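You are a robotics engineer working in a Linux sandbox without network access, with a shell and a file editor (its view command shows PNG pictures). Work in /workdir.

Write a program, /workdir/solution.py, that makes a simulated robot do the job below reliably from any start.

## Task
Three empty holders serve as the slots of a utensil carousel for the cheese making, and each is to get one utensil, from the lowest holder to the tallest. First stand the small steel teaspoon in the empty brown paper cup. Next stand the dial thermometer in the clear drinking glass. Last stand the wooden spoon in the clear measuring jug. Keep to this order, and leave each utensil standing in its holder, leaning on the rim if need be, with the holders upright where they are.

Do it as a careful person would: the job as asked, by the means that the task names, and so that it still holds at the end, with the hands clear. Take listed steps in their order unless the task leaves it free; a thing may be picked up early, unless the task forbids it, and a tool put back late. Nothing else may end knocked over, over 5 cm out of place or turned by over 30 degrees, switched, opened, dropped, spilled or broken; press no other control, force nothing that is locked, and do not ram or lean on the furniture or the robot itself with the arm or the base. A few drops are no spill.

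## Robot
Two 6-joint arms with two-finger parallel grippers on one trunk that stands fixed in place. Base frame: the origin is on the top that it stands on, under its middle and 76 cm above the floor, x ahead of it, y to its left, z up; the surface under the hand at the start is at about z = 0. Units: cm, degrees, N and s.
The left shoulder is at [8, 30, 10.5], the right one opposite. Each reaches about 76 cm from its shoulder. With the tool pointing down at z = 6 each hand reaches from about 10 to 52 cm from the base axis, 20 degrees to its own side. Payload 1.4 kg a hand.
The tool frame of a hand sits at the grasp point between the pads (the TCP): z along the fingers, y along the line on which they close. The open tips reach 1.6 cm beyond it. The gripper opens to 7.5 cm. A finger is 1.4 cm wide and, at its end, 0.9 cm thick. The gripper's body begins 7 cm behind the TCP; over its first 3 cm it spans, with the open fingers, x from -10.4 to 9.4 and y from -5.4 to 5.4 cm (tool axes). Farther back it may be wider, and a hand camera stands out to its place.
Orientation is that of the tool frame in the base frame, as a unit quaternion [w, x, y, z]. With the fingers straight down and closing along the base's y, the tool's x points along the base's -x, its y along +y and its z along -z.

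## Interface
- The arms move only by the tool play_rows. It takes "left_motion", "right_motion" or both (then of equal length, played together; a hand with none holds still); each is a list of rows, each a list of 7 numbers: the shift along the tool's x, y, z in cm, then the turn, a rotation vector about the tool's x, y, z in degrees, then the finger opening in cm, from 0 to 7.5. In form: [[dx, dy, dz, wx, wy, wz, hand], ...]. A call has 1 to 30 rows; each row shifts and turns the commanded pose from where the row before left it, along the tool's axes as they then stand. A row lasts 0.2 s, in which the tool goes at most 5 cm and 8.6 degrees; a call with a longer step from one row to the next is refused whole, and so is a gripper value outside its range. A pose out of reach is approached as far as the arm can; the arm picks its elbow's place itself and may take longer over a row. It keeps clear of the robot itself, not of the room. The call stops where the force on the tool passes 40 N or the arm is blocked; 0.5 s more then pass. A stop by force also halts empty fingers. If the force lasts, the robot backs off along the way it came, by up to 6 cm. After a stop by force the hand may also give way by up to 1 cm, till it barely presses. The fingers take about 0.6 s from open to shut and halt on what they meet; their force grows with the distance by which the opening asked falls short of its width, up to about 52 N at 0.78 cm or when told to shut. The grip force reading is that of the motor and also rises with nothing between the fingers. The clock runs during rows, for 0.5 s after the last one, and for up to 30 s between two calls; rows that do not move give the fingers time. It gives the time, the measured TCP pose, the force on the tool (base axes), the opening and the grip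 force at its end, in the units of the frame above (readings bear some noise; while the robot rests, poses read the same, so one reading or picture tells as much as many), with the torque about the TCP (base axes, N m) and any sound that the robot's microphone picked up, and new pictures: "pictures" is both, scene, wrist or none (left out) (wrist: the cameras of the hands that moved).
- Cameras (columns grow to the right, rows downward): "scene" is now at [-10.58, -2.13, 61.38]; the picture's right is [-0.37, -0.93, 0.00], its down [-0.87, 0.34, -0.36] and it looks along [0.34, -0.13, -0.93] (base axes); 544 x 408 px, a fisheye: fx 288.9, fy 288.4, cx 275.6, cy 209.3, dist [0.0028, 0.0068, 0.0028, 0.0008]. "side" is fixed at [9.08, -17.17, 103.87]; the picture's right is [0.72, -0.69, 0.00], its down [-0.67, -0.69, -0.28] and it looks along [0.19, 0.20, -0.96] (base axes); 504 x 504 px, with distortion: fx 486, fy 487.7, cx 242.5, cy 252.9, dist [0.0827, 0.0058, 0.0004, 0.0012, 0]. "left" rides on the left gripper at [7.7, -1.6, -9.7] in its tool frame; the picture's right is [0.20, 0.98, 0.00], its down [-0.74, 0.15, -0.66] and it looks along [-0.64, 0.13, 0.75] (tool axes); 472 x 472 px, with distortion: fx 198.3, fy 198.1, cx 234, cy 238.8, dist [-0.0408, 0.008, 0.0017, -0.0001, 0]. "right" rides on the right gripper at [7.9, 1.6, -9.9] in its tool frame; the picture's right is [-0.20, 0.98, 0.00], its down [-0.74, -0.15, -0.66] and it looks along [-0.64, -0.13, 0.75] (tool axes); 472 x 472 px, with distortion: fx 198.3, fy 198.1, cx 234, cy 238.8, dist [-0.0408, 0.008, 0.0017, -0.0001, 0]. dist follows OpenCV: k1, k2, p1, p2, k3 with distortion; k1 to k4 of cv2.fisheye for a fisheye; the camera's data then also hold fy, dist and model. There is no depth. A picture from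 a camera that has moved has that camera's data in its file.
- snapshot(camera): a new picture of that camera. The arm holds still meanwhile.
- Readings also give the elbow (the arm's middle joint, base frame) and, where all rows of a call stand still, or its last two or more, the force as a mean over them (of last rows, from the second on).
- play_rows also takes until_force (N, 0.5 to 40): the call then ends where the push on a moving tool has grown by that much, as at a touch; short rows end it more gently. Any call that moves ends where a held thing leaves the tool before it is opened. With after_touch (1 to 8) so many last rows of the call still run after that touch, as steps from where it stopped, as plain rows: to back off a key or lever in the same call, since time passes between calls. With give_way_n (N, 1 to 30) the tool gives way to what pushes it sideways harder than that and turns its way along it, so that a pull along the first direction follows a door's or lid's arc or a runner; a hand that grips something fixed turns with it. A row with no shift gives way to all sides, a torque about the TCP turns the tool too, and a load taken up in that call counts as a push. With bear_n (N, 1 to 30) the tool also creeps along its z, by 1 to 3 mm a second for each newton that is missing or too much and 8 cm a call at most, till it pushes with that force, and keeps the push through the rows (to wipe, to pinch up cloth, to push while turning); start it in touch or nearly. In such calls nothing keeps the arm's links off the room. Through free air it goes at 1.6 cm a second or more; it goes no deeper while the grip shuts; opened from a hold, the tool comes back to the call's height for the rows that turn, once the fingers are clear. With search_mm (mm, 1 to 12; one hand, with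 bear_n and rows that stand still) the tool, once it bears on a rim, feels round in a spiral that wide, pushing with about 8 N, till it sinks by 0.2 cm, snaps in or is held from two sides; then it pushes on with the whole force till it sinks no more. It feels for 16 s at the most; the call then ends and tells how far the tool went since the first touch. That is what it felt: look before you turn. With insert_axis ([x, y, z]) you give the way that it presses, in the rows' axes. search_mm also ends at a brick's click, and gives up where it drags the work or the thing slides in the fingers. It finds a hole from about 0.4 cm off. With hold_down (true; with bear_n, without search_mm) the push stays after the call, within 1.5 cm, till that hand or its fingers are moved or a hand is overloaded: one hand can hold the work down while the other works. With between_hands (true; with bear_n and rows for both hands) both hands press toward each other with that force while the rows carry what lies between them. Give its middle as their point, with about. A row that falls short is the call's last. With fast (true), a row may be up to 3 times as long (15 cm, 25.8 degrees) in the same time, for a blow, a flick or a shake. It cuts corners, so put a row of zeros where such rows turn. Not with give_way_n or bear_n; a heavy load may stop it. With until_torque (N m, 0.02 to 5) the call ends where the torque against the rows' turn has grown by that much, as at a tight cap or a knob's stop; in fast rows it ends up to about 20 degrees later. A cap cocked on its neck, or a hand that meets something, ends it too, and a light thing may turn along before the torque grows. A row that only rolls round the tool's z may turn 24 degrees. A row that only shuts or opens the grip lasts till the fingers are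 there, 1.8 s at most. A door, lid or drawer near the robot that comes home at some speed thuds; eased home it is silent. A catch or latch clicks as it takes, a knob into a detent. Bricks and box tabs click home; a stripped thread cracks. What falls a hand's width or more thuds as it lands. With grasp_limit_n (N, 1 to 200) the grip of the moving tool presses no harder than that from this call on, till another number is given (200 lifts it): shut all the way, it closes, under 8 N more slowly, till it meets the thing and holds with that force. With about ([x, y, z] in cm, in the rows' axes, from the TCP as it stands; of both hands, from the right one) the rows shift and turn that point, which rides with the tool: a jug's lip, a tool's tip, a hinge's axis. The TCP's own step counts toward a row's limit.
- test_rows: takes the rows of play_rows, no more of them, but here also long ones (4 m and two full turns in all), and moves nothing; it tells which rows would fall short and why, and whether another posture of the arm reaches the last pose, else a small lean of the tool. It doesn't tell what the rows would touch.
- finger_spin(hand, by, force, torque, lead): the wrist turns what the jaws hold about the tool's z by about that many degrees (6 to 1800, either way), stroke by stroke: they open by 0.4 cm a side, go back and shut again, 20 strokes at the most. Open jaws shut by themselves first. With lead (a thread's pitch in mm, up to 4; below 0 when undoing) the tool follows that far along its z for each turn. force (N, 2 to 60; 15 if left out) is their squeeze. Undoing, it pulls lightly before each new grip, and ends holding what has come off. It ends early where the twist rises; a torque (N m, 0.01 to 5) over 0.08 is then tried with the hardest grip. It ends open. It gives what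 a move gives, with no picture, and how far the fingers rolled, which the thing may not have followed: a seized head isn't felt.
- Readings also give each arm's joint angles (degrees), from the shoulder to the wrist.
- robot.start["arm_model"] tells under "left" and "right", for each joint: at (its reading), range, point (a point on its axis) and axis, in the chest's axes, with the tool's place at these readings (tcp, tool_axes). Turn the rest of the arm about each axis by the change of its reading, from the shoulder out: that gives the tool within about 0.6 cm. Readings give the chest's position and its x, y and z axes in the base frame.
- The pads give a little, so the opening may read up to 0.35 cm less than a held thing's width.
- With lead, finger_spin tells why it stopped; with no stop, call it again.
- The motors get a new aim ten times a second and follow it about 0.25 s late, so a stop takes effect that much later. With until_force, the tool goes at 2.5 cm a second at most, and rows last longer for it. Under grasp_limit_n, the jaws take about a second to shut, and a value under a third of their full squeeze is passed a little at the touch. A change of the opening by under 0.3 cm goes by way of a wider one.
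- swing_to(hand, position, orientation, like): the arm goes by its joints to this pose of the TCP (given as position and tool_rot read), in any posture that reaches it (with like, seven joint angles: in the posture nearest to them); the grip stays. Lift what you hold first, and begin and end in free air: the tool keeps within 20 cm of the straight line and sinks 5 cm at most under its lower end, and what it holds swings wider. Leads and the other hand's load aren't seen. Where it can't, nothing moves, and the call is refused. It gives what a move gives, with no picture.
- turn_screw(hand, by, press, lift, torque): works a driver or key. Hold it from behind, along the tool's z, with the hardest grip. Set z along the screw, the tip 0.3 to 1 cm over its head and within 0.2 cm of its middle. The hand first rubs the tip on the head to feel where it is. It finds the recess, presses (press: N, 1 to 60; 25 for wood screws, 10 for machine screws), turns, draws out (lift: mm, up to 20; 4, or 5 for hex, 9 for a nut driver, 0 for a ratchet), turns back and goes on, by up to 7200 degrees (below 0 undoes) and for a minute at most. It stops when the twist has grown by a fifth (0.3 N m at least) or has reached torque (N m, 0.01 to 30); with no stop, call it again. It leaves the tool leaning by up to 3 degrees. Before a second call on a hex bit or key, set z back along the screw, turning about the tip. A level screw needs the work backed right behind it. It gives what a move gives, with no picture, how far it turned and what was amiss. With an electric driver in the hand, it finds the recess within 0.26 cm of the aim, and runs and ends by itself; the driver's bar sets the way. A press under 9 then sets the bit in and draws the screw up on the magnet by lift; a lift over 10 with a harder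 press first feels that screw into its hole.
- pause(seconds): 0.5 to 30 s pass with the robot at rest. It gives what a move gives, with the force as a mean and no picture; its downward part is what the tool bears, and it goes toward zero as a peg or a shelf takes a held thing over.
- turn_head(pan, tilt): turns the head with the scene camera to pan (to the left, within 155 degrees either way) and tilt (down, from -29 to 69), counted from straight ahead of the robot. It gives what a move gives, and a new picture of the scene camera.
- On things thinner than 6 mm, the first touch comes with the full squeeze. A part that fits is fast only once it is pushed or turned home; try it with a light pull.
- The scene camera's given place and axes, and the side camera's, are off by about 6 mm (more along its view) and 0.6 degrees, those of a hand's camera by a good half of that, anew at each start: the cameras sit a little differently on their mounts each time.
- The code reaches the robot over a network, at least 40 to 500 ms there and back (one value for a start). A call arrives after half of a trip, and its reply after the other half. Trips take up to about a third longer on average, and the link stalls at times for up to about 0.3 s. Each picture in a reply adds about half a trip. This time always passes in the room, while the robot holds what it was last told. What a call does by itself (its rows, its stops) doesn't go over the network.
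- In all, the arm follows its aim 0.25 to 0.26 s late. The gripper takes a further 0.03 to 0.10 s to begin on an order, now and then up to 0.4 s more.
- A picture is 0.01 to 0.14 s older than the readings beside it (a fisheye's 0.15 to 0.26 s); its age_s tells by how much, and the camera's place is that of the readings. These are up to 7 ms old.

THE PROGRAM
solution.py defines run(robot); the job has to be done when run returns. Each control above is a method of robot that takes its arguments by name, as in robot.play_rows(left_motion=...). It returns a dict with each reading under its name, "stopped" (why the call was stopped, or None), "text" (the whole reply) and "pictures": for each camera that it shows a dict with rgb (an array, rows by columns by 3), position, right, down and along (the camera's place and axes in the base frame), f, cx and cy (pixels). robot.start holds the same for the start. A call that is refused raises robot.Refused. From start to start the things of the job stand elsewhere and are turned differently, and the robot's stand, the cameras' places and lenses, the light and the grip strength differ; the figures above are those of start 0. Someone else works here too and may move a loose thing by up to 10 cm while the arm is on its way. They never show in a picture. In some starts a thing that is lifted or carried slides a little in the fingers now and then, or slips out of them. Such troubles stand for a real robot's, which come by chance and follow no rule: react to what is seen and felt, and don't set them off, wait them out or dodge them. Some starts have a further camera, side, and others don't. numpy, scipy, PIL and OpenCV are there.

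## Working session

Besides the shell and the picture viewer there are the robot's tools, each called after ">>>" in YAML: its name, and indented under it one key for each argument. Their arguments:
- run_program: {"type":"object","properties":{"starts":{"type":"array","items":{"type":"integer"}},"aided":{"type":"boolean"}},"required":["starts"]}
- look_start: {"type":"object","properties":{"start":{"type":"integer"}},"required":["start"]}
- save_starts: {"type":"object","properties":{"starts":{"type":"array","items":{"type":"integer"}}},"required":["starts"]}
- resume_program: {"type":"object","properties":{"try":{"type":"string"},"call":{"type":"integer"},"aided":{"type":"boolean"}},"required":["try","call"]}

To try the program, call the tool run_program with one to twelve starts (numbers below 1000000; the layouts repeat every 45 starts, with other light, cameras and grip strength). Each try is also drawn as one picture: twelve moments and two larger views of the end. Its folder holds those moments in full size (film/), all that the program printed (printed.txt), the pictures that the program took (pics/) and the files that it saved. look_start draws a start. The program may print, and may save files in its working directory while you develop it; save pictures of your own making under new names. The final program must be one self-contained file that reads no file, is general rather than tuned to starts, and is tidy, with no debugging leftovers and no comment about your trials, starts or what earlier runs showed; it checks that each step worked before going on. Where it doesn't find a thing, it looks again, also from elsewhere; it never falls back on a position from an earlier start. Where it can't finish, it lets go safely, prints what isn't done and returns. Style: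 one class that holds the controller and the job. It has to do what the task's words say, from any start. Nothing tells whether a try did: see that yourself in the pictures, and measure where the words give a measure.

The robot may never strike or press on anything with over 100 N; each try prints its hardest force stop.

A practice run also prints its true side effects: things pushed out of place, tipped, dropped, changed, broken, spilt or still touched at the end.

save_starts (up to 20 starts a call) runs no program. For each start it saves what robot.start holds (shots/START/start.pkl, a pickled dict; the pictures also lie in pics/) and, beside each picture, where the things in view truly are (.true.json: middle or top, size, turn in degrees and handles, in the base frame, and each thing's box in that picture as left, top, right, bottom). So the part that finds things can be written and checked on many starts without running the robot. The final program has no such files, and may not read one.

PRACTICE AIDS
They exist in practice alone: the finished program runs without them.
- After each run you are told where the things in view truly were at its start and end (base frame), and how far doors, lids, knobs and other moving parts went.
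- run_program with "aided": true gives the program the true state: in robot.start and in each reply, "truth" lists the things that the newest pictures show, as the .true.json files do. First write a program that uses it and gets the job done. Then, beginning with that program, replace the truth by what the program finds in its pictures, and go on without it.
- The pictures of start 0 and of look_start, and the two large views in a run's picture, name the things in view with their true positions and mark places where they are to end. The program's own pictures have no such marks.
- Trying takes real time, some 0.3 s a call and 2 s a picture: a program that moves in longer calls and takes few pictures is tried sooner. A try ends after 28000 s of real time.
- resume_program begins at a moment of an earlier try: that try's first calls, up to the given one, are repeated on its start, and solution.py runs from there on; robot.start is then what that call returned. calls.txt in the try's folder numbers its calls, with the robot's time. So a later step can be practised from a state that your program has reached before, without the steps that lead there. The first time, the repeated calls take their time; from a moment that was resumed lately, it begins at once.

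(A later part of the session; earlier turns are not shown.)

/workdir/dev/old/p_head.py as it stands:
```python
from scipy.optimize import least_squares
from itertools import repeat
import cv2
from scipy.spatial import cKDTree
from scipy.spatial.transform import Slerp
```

>>> run_program:
  starts: [102,5,0]
  aided: true

```text
start 102: the program ran to its end; ended at 470 s after 227 calls; force stops 0; side effects: none; picture: runs/012_start102/film.png
truly, at the start (base frame, cm): teaspoon middle [20.3, -16.3, 0.7], turned -35.0 degrees; paper cup middle [37.0, -13.0, 4.0], turned -90.0 degrees; dial thermometer middle [37.4, 25.4, 0.6], turned 83.0 degrees; drinking glass middle [53.5, 0.2, 5.6], turned -116.0 degrees; wooden spoon middle [24.3, 16.4, 0.8], turned -106.0 degrees; measuring jug middle [52.5, 21.5, 7.3], turned 89.0 degrees; paper cup of salt middle [38.1, -29.7, 4.0], turned 10.0 degrees; dough scraper middle [52.7, -22.4, 0.6], turned 90.0 degrees; hob plus button middle [45.6, -47.7, 3.8], slid to -0.0 (shut 0.0, open 0.2); ricotta basket middle [52.0, 43.5, 3.6], turned -90.0 degrees; steel dish middle [32.7, -46.5, 1.6], turned -90.0 degrees; hob minus button middle [49.6, -47.7, 3.8], slid to -0.0 (shut 0.0, open 0.2); dough scraper middle [51.1, -18.2, 0.9], turned -93.0 degrees; ricotta basket middle [65.0, 44.0, 3.6], turned -73.0 degrees; skimmer middle [33.8, -59.6, 2.0], turned -86.0 degrees; hob power button middle [64.0, -47.7, 3.8], slid to -0.0 (shut 0.0, open 0.2)
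truly, at the end (base frame, cm): teaspoon middle [10.8, -14.5, 0.7], turned -27.0 degrees; paper cup middle [37.0, -13.0, 4.0], turned -90.0 degrees; dial thermometer middle [37.4, 25.4, 0.6], turned 83.0 degrees; drinking glass middle [53.5, 0.2, 5.6], turned -116.0 degrees; wooden spoon middle [25.5, 16.2, 0.8], turned -106.0 degrees; measuring jug middle [52.5, 21.5, 7.3], turned 89.0 degrees; dough scraper middle [51.1, -18.2, 0.9], turned -93.0 degrees; ricotta basket middle [52.0, 43.5, 3.6], turned -90.0 degrees
truly, parts that move: hob plus button slides from 0 (shut) to 2 (open) mm: -0 at the start, -0 to -0 on the way, -0 at the end; hob minus button slides from 0 (shut) to 2 (open) mm: -0 at the start, -0 to -0 on the way, -0 at the end; hob power button slides from 0 (shut) to 2 (open) mm: -0 at the start, -0 to -0 on the way, -0 at the end
teas d11.8 s1 t10 w0.77 roll5 :0.0,-0.2 -0.1,0.3 -0.2,1.5 -0.5,2.5 hold -0.5,2.5 -0.5,2.6 -0.5,2.6
teas d11.5 s-1 t0 w0.0 roll13 :0.0,-0.2(f40 w0.0) -0.0,0.6(f40 w0.0) -0.2,2.8(f40 w0.0) -0.5,4.9(f40 w0.0) hold -0.5,4.9(f40 w0.0) -0.5,4.9(f40 w0.0) -0.5,4.9(f40 w0.0)
teas d9.9 s-1 t20 w0.01 roll13 :-0.0,-0.2(f42 w0.01) -0.1,0.6(f42 w0.01) 0.0,2.7(f42 w0.01) 0.0,5.0(f42 w0.01) hold 0.0,5.0(f42 w0.01) 0.0,5.0(f42 w0.01) 0.0,5.0(f42 w0.01)
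teas d9.6 s-1 t0 w0.01 roll5 :0.0,-0.2(f42 w0.01) -0.2,0.9(f42 w0.01) -0.2,2.5(f42 w0.01) -0.5,4.9(f42 w0.01) hold -0.5,4.9(f42 w0.01) -0.5,4.9(f42 w0.01) -0.5,4.9(f42 w0.01)
teas d7.0 s-1 t0 w0.0 roll5 :-0.0,-0.2(f42 w0.0) 0.0,0.8(f42 w0.0) -0.1,2.4(f43 w0.0) -0.6,4.7(f42 w0.0) hold -0.6,4.7(f42 w0.0) -0.6,4.7(f43 w0.0) -0.6,4.7(f42 w0.0)
teas d7.1 s-1 t0 w0.4 roll10 :-0.0,-0.2 -0.1,-0.2 0.0,-0.1 -0.1,-0.1 hold -0.1,-0.2 -0.1,-0.2 -0.1,-0.2
wood d23.9 s-1 t20 w1.09 roll0 :0.0,-0.3 -0.0,-0.2 0.0,-0.3 0.1,-0.3 hold -0.0,-0.2 -0.0,-0.2 -0.0,-0.2
wood d23.8 s-1 t20 w1.1 roll1 :0.0,-0.3 0.0,0.2(f0 w1.21) -0.0,0.2 0.0,0.1 hold 0.0,0.2 0.0,0.1 0.0,0.2
wood d16.0 s1 t-12 w1.02 roll8 :0.0,-0.3 -0.0,-0.2 -0.0,-0.3 -0.0,-0.3 hold -0.0,-0.3 -0.0,-0.4 -0.1,-0.4
wood d12.1 s1 t-24 w0.92 roll12 :-0.0,-0.3 -0.0,-0.1 -0.0,-0.2 -0.1,-0.2 hold -0.1,-0.2 -0.1,-0.2 -0.1,-0.2

start 5: the program ran to its end; ended at 423 s after 227 calls; force stops 0; side effects: none; picture: runs/012_start5/film.png
truly, at the start (base frame, cm): teaspoon middle [14.3, -17.1, 0.7], turned -106.0 degrees; paper cup middle [37.0, -13.0, 4.0], turned -90.0 degrees; dial thermometer middle [36.8, 25.0, 0.6], turned 95.0 degrees; drinking glass middle [50.4, 1.2, 5.6], turned -92.0 degrees; wooden spoon middle [22.8, 14.4, 0.8], turned -78.0 degrees; measuring jug middle [51.3, 25.5, 7.3], turned 107.0 degrees; paper cup of salt middle [38.1, -29.7, 4.0], turned 10.0 degrees; dough scraper middle [52.7, -22.4, 0.6], turned 90.0 degrees; hob plus button middle [45.6, -47.7, 3.8], slid to -0.0 (shut 0.0, open 0.2); ricotta basket middle [52.0, 43.5, 3.6], turned -90.0 degrees; steel dish middle [32.7, -46.5, 1.6], turned -90.0 degrees; hob minus button middle [49.6, -47.7, 3.8], slid to -0.0 (shut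 0.0, open 0.2); dough scraper middle [51.1, -18.2, 0.9], turned -93.0 degrees; ricotta basket middle [65.0, 44.0, 3.6], turned -73.0 degrees; skimmer middle [33.8, -59.6, 2.0], turned -86.0 degrees; ladle middle [31.5, 67.0, 4.4], turned -88.0 degrees
truly, at the end (base frame, cm): teaspoon middle [18.9, -20.0, 0.7], turned -104.0 degrees; paper cup middle [37.0, -13.0, 4.0], turned -90.0 degrees; dial thermometer middle [36.8, 25.0, 0.6], turned 95.0 degrees; drinking glass middle [50.4, 1.2, 5.6], turned -92.0 degrees; wooden spoon middle [24.0, 14.6, 0.8], turned -76.0 degrees; measuring jug middle [51.3, 25.5, 7.3], turned 107.0 degrees; dough scraper middle [51.1, -18.2, 0.9], turned -93.0 degrees; ricotta basket middle [52.0, 43.5, 3.6], turned -90.0 degrees
truly, parts that move: hob plus button slides from 0 (shut) to 2 (open) mm: -0 at the start, -0 to -0 on the way, -0 at the end; hob minus button slides from 0 (shut) to 2 (open) mm: -0 at the start, -0 to -0 on the way, -0 at the end
teas d11.8 s1 t10 w0.74 roll4 :-0.0,-0.2 -0.0,-0.1 -0.1,-0.1 -0.0,-0.2 hold -0.0,-0.2 -0.0,-0.2 -0.0,-0.2
teas d11.5 s1 t0 w0.68 roll1 :-0.0,-0.2 -0.0,-0.2 -0.0,-0.2 -0.0,-0.2 hold -0.0,-0.2 -0.0,-0.2 -0.1,-0.2
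teas d9.8 s-1 t20 w0.64 roll2 :-0.0,-0.3 -0.1,-0.3 0.1,-0.2 0.1,-0.3 hold 0.1,-0.3 0.1,-0.3 0.1,-0.3
teas d9.6 s1 t0 w0.58 roll1 :0.0,-0.2 -0.1,-0.2 -0.1,-0.2 -0.1,-0.2 hold -0.1,-0.2 -0.1,-0.1 -0.1,-0.1
teas d7.3 s1 t10 w0.44 roll8 :0.0,-0.2 -0.0,-0.2 -0.1,-0.2 -0.0,-0.2 hold -0.0,-0.2 -0.0,-0.2 -0.0,-0.2
teas d7.5 s-1 t30 w0.44 roll18 :0.0,-0.3 0.0,-0.2 0.0,-0.1 0.0,-0.2 hold 0.2,-0.2 0.2,-0.2 0.2,-0.2
wood d23.8 s-1 t20 w1.09 roll2 :0.0,-0.3 0.0,-0.2 0.0,-0.3 0.0,-0.3 hold 0.0,-0.3 0.0,-0.3 0.0,-0.3
wood d23.9 s-1 t20 w1.04 roll3 :0.0,-0.3 -0.1,-0.3 -0.1,-0.2 -0.0,-0.2 hold -0.0,-0.2 -0.1,-0.3 -0.1,-0.3
wood d15.7 s1 t-12 w0.96 roll3 :-0.0,-0.3 -0.0,-0.3 -0.1,-0.3 -0.1,-0.2 hold -0.1,-0.2 -0.1,-0.2 -0.1,-0.2
wood d12.6 s-1 t10 w0.94 roll11 :-0.0,-0.3 -0.1,-0.2 0.1,-0.2 0.0,-0.3 hold -0.0,-0.3 -0.0,-0.3 -0.0,-0.3

start 0: the program ran to its end; ended at 440 s after 239 calls; force stops 0; side effects: none; picture: runs/012_start0/film.png
truly, at the start (base frame, cm): teaspoon middle [10.0, -9.9, 0.7], turned 56.0 degrees; paper cup middle [29.7, -16.7, 4.0], turned 24.0 degrees; dial thermometer middle [31.9, 15.3, 0.6], turned 85.0 degrees; drinking glass middle [45.0, -9.2, 5.6], turned -170.0 degrees; wooden spoon middle [21.4, 8.0, 0.8], turned -100.0 degrees; measuring jug middle [45.1, 10.3, 7.3], turned 98.0 degrees; paper cup of salt middle [33.1, -34.7, 4.0], turned 10.0 degrees; dough scraper middle [47.7, -27.4, 0.6], turned 90.0 degrees; ricotta basket middle [47.0, 38.5, 3.6], turned -90.0 degrees; dough scraper middle [46.1, -23.2, 0.9], turned -93.0 degrees; ricotta basket middle [60.0, 39.0, 3.6], turned -73.0 degrees; hob plus button middle [40.6, -52.7, 3.8], slid to -0.0 (shut 0.0, open 0.2); hob minus button middle [44.6, -52.7,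 3.8], slid to -0.0 (shut 0.0, open 0.2); steel dish middle [27.7, -51.5, 1.6], turned -90.0 degrees; ladle middle [26.5, 62.0, 4.4], turned -88.0 degrees; hob power button middle [59.0, -52.7, 3.8], slid to -0.0 (shut 0.0, open 0.2)
truly, at the end (base frame, cm): teaspoon middle [9.6, -10.0, 0.7], turned 51.0 degrees; paper cup middle [29.7, -16.7, 4.0], turned 24.0 degrees; dial thermometer middle [31.9, 15.3, 0.6], turned 85.0 degrees; drinking glass middle [45.0, -9.2, 5.6], turned -170.0 degrees; wooden spoon middle [20.9, 8.1, 0.8], turned -103.0 degrees; measuring jug middle [45.1, 10.3, 7.3], turned 98.0 degrees; dough scraper middle [46.1, -23.2, 0.9], turned -93.0 degrees; ricotta basket middle [47.0, 38.5, 3.6], turned -90.0 degrees
truly, parts that move: hob plus button slides from 0 (shut) to 2 (open) mm: -0 at the start, -0 to -0 on the way, -0 at the end; hob minus button slides from 0 (shut) to 2 (open) mm: -0 at the start, -0 to -0 on the way, -0 at the end; hob power button slides from 0 (shut) to 2 (open) mm: -0 at the start, -0 to -0 on the way, -0 at the end
teas d11.5 s-1 t0 w0.75 roll1 :-0.0,-0.2 0.0,-0.2 0.0,-0.2 0.0,-0.2 hold 0.0,-0.2 0.0,-0.2 0.0,-0.2
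teas d12.1 s-1 t30 w0.69 roll4 :-0.0,-0.2 0.0,-0.2 -0.0,-0.2 -0.1,-0.2 hold 0.0,-0.2 0.0,-0.2 0.0,-0.2
teas d11.2 s-1 t-12 w0.69 roll5 :-0.0,-0.2 0.0,-0.2 0.0,-0.2 0.0,-0.2 hold 0.0,-0.2 0.0,-0.2 0.0,-0.2
teas d9.1 s1 t-24 w0.59 roll4 :-0.0,-0.2 -0.1,-0.1 -0.1,-0.1 -0.1,-0.1 hold -0.1,-0.1 -0.1,-0.1 -0.1,-0.2
teas d9.9 s-1 t20 w0.57 roll5 :-0.0,-0.2 0.1,-0.2 -0.0,-0.2 0.0,-0.2 hold 0.0,-0.2 0.0,-0.2 0.0,-0.2
teas d7.1 s-1 t10 w0.48 roll1 :-0.0,-0.2 -0.0,-0.2 0.0,-0.2 0.1,-0.2 hold 0.1,-0.2 0.1,-0.2 0.1,-0.2
teas d6.6 s1 t-24 w0.41 roll9 :0.0,-0.2 -0.1,-0.1 -0.1,-0.1 -0.1,-0.1 hold -0.1,-0.1 -0.1,-0.2 -0.1,-0.1
wood d24.0 s-1 t20 w1.06 roll1 :-0.0,-0.3 0.0,-0.2 -0.0,-0.2 0.0,-0.3 hold 0.0,-0.2 0.0,-0.2 0.0,-0.2
wood d23.2 s1 t-12 w1.08 roll3 :-0.0,-0.3 0.0,-0.3 -0.1,-0.3 0.0,-0.3 hold 0.0,-0.3 0.0,-0.3 0.0,-0.3
wood d15.9 s1 t-12 w0.97 roll3 :-0.0,-0.3 0.0,-0.2 0.0,-0.2 -0.0,-0.2 hold -0.0,-0.2 -0.0,-0.2 -0.0,-0.3
wood d12.5 s1 t0 w0.96 roll1 :-0.0,-0.3 -0.0,-0.3 -0.1,-0.2 -0.1,-0.2 hold -0.1,-0.2 -0.1,-0.2 -0.1,-0.2
```

```bash
cd /workdir/dev; ls; wc -l p_*.py; cat build.sh; cat p_head.py p_kin.py p_model.py
```

```text
HW.pkl
W.pkl
an.py
an2.py
build.sh
c1.py
c2.py
cand.pkl
cand.py
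common.py
data.py
ev1.pkl
ev1.py
ev2.pkl
ev2.py
feas.py
feat.pkl
feat.py
fit.py
geo.py
h2.pkl
h2.py
h3.py
hg.py
hmine.pkl
hmine.py
k1.py
k2.py
kin.py
mine.pkl
mine.py
mock.py
old
p_aided.py
p_cal.py
p_dev.py
p_exp.py
p_find.py
p_head.py
p_hold.py
p_job.py
p_kin.py
p_looks.py
p_model.py
p_see.py
park.py
pk.py
plan_test.py
pnp.py
sheet.py
show.py
t1.py
t10.py
t11.py
t12.pkl
t12.py
t13.py
t14.py
t15.py
t2.py
t3.py
t4.py
t5.py
t6.py
t7.py
t8.py
t9.py
v1.py
v2.py
v3.py
w1.py
  146 p_aided.py
   27 p_cal.py
   43 p_dev.py
   40 p_exp.py
   50 p_find.py
   11 p_head.py
  111 p_hold.py
  541 p_job.py
   67 p_kin.py
   14 p_looks.py
  156 p_model.py
   91 p_see.py
 1297 total
#!/bin/bash
cd /workdir/dev; cat p_head.py p_kin.py p_model.py p_looks.py p_see.py p_find.py p_hold.py p_cal.py p_job.py > /workdir/solution.py
[ "$1" = dev ] && cat p_dev.py >> /workdir/solution.py
python -m pyflakes /workdir/solution.py 2>/dev/null; wc -l /workdir/solution.py
"""Stand a teaspoon, a dial thermometer and a wooden spoon in their three holders, lowest holder first."""

from itertools import repeat

import cv2
import numpy as np
from scipy.ndimage import distance_transform_edt, map_coordinates, maximum_filter
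from scipy.optimize import least_squares
from scipy.spatial import cKDTree
from scipy.spatial.transform import Rotation, Slerp

UP = np.array([0.0, 0.0, 1.0])
HANDS = ("left", "right")
FOOT = {"left": np.array([6.0, 30.0, 0.0]), "right": np.array([6.0, -30.0, 0.0])}
SENSE = {"left": np.array([-1, 1, 1, 1, -1, -1]), "right": np.ones(6)}
LIMITS = np.array([[-146, 146], [-86, 116], [20, 172], [-86, 86], [-78, 78], [-116, 116]])
SHOULDER = np.array([2.0, 10.5])
UPPER_ARM, FOREARM, FOREARM_SKEW, WRIST = 26.4, 25.22, -13.76, 7.4
NEAREST_WRIST = 5.5
WRIST_TO_TCP = np.array([4.4, 0.0, 16.63])


def turn(axis, degrees):
    """Rotation matrices about a coordinate axis (0, 1 or 2)."""
    angle = np.radians(np.asarray(degrees, float))
    i, j = (axis + 1) % 3, (axis + 2) % 3
    matrix = np.zeros(angle.shape + (3, 3))
    matrix[..., axis, axis] = 1
    matrix[..., i, i] = matrix[..., j, j] = np.cos(angle)
    matrix[..., j, i] = np.sin(angle)
    matrix[..., i, j] = -np.sin(angle)
    return matrix


def heading(degrees):
    return turn(2, degrees)[..., 0]


def forward(hand, q):
    """Joint centres from the shoulder to the TCP, the wrist's frame and the tool's frame."""
    q = np.asarray(q, float)
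    plane = turn(2, q[..., 0])
    upper = plane @ turn(1, q[..., 1])
    fore = plane @ turn(1, q[..., 1] + q[..., 2] + FOREARM_SKEW)
    wrist = plane @ turn(1, q[..., 1] + q[..., 2] + q[..., 3])
    tool = wrist @ turn(0, q[..., 4]) @ turn(2, q[..., 5])
    steps = [FOOT[hand] + SHOULDER[0] * plane[..., 0] + SHOULDER[1] * UP, UPPER_ARM * upper[..., 2],
             FOREARM * fore[..., 2], WRIST * wrist[..., 2], tool @ WRIST_TO_TCP]
    return np.cumsum(steps, axis=0), wrist, tool


def inverse(hand, position, tool):
    """Joint angles for tool poses, and how many degrees they keep from a limit or from folding over the foot."""
    centre = position - tool @ WRIST_TO_TCP - FOOT[hand]
    yaw = np.degrees(np.arctan2(centre[..., 1], centre[..., 0]))
    local = turn(2, -yaw) @ tool
    pitch = (np.arctan2(local[..., 0, 2], local[..., 2, 2]) + np.pi / 4) % (2 * np.pi) - np.pi / 4
    swing = -np.arcsin(np.clip(local[..., 1, 2], -1, 1))
    roll = np.arctan2(local[..., 1, 0], local[..., 1, 1])
    radius = np.hypot(centre[..., 0], centre[..., 1])
    out = radius - WRIST * np.sin(pitch) - SHOULDER[0]
    up = centre[..., 2] - WRIST * np.cos(pitch) - SHOULDER[1]
    cosine = (out ** 2 + up ** 2 - UPPER_ARM ** 2 - FOREARM ** 2) / (2 * UPPER_ARM * FOREARM)
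    bend = np.arccos(np.clip(cosine, -1, 1))
    lift = np.arctan2(out, up) - np.arctan2(FOREARM * np.sin(bend), UPPER_ARM + FOREARM * np.cos(bend))
    elbow = bend - np.radians(FOREARM_SKEW)
    q = np.stack([yaw, *np.degrees([lift, elbow, pitch - lift - elbow, swing, roll])], -1)
    return q, np.minimum(np.minimum(q - LIMITS[:, 0], LIMITS[:, 1] - q).min(-1), 2 * (radius - NEAREST_WRIST))


def raised(hand, position, tool, lift):
    """A tool pose lifted straight up, and tipped outward as far as the wrist's range asks for."""
    position = position + lift * UP
    for _ in range(6):
        q = inverse(hand, position, tool)[0]
        plane = turn(2, q[..., 0])
        tool = plane @ turn(1, 0.6 * np.minimum(LIMITS[3, 1] - 9 - q[..., 3], 0)) @ np.swapaxes(plane, -1, -2) @ tool
    return position, tool


# Utensils run from the working end (which goes into the holder) to the top end.
# outline: (distance from the working end, half width); grips: (distance, cost of choosing it).
UTENSILS = {
    "teaspoon": dict(
        length=14.0, neck=4.7, lean=(26, 34), opening=3.4, held=(0.08, 1.3),
        outline=[(0, 0.3), (0.7, 1.0), (2.2, 1.45), (3.8, 1.1), (4.7, 0.3), (14, 0.5)],
        grips=[(11.5, 0.0), (9.5, 1.5), (7.0, 3.0)]),
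    "dial thermometer": dict(
        length=24.5, neck=19.3, lean=(30, 33), opening=3.4, held=(0.08, 0.6),
        outline=[(0, 0.2), (19.3, 0.25), (20.3, 1.9), (22, 2.5), (23.7, 1.9), (24.5, 0.4)],
        grips=[(17.3, 0.0), (15.0, 1.5), (12.5, 3.0)]),
    "wooden spoon": dict(
        length=29.9, neck=8.6, lean=(13, 20), opening=4.0, held=(0.7, 1.5),
        outline=[(0, 0.4), (1.2, 1.7), (4, 2.4), (6.8, 1.7), (8.6, 0.5), (29.9, 0.5)],
        grips=[(23.5, 0.0), (26.0, 0.5), (20.5, 0.5), (16.0, 1.5), (12.5, 2.0)]),
}
# Holders are cones; floor is the height of the inner bottom.
HOLDERS = {
    "paper cup": dict(height=8.0, rim=5.35, foot=4.7, floor=0.6, tones=(-0.18, -0.18)),
    "drinking glass": dict(height=11.2, rim=4.75, foot=3.6, floor=1.4, tones=(0.0, 0.05)),
    "measuring jug": dict(height=14.5, rim=6.15, foot=4.95, floor=0.5, tones=(0.1, 0.33)),
}
STEPS = {"teaspoon": "paper cup", "dial thermometer": "drinking glass", "wooden spoon": "measuring jug"}
LYING_HEIGHT = 0.5
FINGER = np.array([[0, 0.4, 1.0, 0.6], [0, 0.6, -0.3, 0.9], [-0.6, 0.9, -1.9, 1.4], [-1, 1.5, -4, 1.9],
                   [-3.7, 1.3, -3.8, 1.6], [-6, 1.2, -5.1, 1.6], [-8.6, 1.0, -5.9, 1.6]])
PALM = np.array([[x, y, -7.7, 2.5] for x in (-8, -4.6, -1.2) for y in (-2.6, 2.6)] + [[-4.4, 0, -12, 3.3]])
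CAMERA = np.array([[8.3, 1.7, -10.5, 2.1], [4.8, 1.0, -11.3, 1.2], [1.5, 0.5, -12, 1.3]])
TIP_BALLS, LINK_BALLS, SELF_LINKS = 6, 11, 7


def unit(vector):
    return vector / np.linalg.norm(vector, axis=-1, keepdims=True)


def utensil_frame(direction, roll=0.0):
    """Axes of a utensil: x towards its working end, z through its underside."""
    across = unit(np.cross(direction, UP))
    return np.stack([direction, across, np.cross(direction, across)], -1) @ turn(0, roll)


def utensil_balls(name, step=1.2):
    """Balls (x, y, z, radius) that cover a utensil in its own frame, the working end at the origin."""
    spec = UTENSILS[name]
    along = np.linspace(0.3, spec["length"] - 0.3, int(spec["length"] / step) + 1)
    half = np.interp(along, *np.transpose(spec["outline"]))
    radius = np.minimum(half, 0.7)
    return np.array([[-a, side * (h - r), 0, r] for a, h, r in zip(along, half, radius)
                     for side in ((-1, 1) if h > r else (0,))])


def grip_of(distance, tilt, side):
    """The tool's place and axes in the utensil's frame; side says which way the tool's x points."""
    axes = turn(1, tilt) @ turn(2, 0 if side > 0 else 180)
    reach = (1.6 + 0.7 * abs(np.tan(np.radians(tilt)))) - LYING_HEIGHT / np.cos(np.radians(tilt))
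    return np.array([-distance, 0, 0]) - reach * axes[:, 2], axes


def hand_balls(hand, opening):
    """Balls that cover the gripper in the tool's frame, the fingertips first."""
    finger = FINGER + [0, opening / 2, 0, 0]
    both = np.stack([finger, finger * [1, -1, 1, 1]], 1).reshape(-1, 4)
    return np.vstack([both, PALM, CAMERA * [1, SENSE[hand][0], 1, 1]])


def tool_pose(end, axes, grip):
    """The tool's place and axes with which a grip puts a utensil's working end and axes there."""
    return end + axes @ grip[0], axes @ grip[1]


def carried_balls(hand, opening, name=None, grip=None):
    """Balls that cover the gripper and the utensil in it, in the tool's frame."""
    if name is None:
        return hand_balls(hand, opening)
    held = utensil_balls(name, 2.0)
    return np.vstack([hand_balls(hand, opening), np.c_[(held[:, :3] - grip[0]) @ grip[1], held[:, 3]]])


def arm_balls(hand, q, carried):
    """Centres and radii of the balls carried in the tool's frame, followed by those of the arm's links."""
    (shoulder, elbow, knuckle, wrist, tcp), wrist_axes, tool = forward(hand, q)
    crook = elbow + 6.0 * unit(np.cross(knuckle - elbow, wrist_axes[..., 1])) + 0.06 * (knuckle - elbow)
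    links = [(wrist, 4.0), (wrist - 5.5 * wrist_axes[..., 0], 4.2), (knuckle, 4.7)]
    links += [(crook + part * (knuckle - crook), 4.5) for part in (0.75, 0.5, 0.25)] + [(crook, 5.0), (elbow, 5.5)]
    links += [(shoulder + part * (elbow - shoulder), 4.3) for part in (0.75, 0.5, 0.25)]
    centres = np.concatenate([tcp[..., None, :] + carried[:, :3] @ np.swapaxes(tool, -1, -2),
                              np.stack([centre for centre, _ in links], -2)], -2)
    return centres, np.r_[carried[:, 3], [radius for _, radius in links]]


def free_space(centres, radii, tree, grounded=0):
    """The gap from each ball of an arm to the room, the table and the arm itself; the first balls may be grounded."""
    gaps = np.minimum(tree.query(centres, distance_upper_bound=11)[0], 11)
    gaps[..., grounded:] = np.minimum(gaps[..., grounded:], centres[..., grounded:, 2])
    gaps[..., -2:] = 11
    apart = np.linalg.norm(centres[..., :-LINK_BALLS, None, :] - centres[..., None, -SELF_LINKS:, :], axis=-1)
    gaps[..., :-LINK_BALLS] = np.minimum(gaps[..., :-LINK_BALLS], (apart - radii[-SELF_LINKS:]).min(-1))
    return gaps - radii


def hidden_share(eye, points, centres, radii):
    """For each set of balls: the share of the points that it hides from an eye."""
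    along = (centres - eye) @ unit(points - eye).T
    missed = np.sum((centres - eye) ** 2, -1, keepdims=True) - along ** 2
    return ((missed < (radii[:, None] + 0.5) ** 2) & (along < np.linalg.norm(points - eye, axis=1))).any(-2).mean(-1)


def cone_points(centre, spec, step=0.8):
    """Points on the wall of a holder."""
    ring = heading(np.linspace(0, 360, int(2 * np.pi * spec["rim"] / step), endpoint=False))
    rise = np.linspace(0, 1, int(spec["height"] / step) + 2)[:, None, None]
    return (centre + (spec["foot"] + (spec["rim"] - spec["foot"]) * rise) * ring + spec["height"] * rise * UP).reshape(-1, 3)


def utensil_points(name, end, axes):
    balls = utensil_balls(name)
    return ball_points(end + balls[:, :3] @ axes.T, balls[:, 3])


def ball_points(centres, radii):
    """Points on the surfaces of balls."""
    directions = unit(np.array([d for d in np.ndindex(3, 3, 3) if d != (1, 1, 1)]) - 1.0)
    return (centres[:, None] + radii[:, None, None] * directions).reshape(-1, 3)


def jug_handle(centre, yaws):
    """For each direction, points along the jug's handle, which reaches out at the top and hangs down."""
    out, height = np.transpose([(7, 13), (8.3, 13), (9.2, 12), (9.4, 10.5), (9.4, 9), (9.3, 7.5), (9.2, 6), (9.2, 4.7)])
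    return centre + out[:, None] * heading(yaws)[:, None] + height[:, None] * UP


def lying(name, place):
    """The working end and the axes of a utensil that lies on the table at (x, y, yaw)."""
    direction = heading(place[..., 2])
    return place * [1, 1, 0] + LYING_HEIGHT * UP + UTENSILS[name]["length"] / 2 * direction, utensil_frame(direction)


def leaning(holder, azimuth, foothold):
    """The working end and the axes of a utensil on a holder's rim, from the holder's middle.

    The utensil points down towards the azimuth, and stands so far (as a complex number) from the middle.
    """
    spec = HOLDERS[holder]
    end = np.stack(np.broadcast_arrays(foothold.real, foothold.imag, spec["floor"] + 0.2), -1)
    return end, utensil_frame(unit(end - (spec["height"] * UP - (spec["rim"] - 0.5) * heading(azimuth))))


def stand_balls():
    """Centres and radii of balls that cover the head, its leaning mast and the feet of both arms."""
    balls = [(0, 0, 1.5, 4.7), (0, 0, 5.5, 3.7), (-15, 0, 62, 10)] + [(2.4 - 0.3 * z, 0, z, 2.5) for z in range(9, 55, 3)]
    for x, y, _ in FOOT.values():
        balls += [(x, y, 3, 4.8), (x, y, 9, 5.5)]
        balls += [(x + dx, y + dy, -0.2, 1.8) for dx in (-2.2, 0, 2.2) for dy in np.linspace(-8.5, 8.5, 8)]
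    return np.array(balls)[:, :3], np.array(balls)[:, 3]
```

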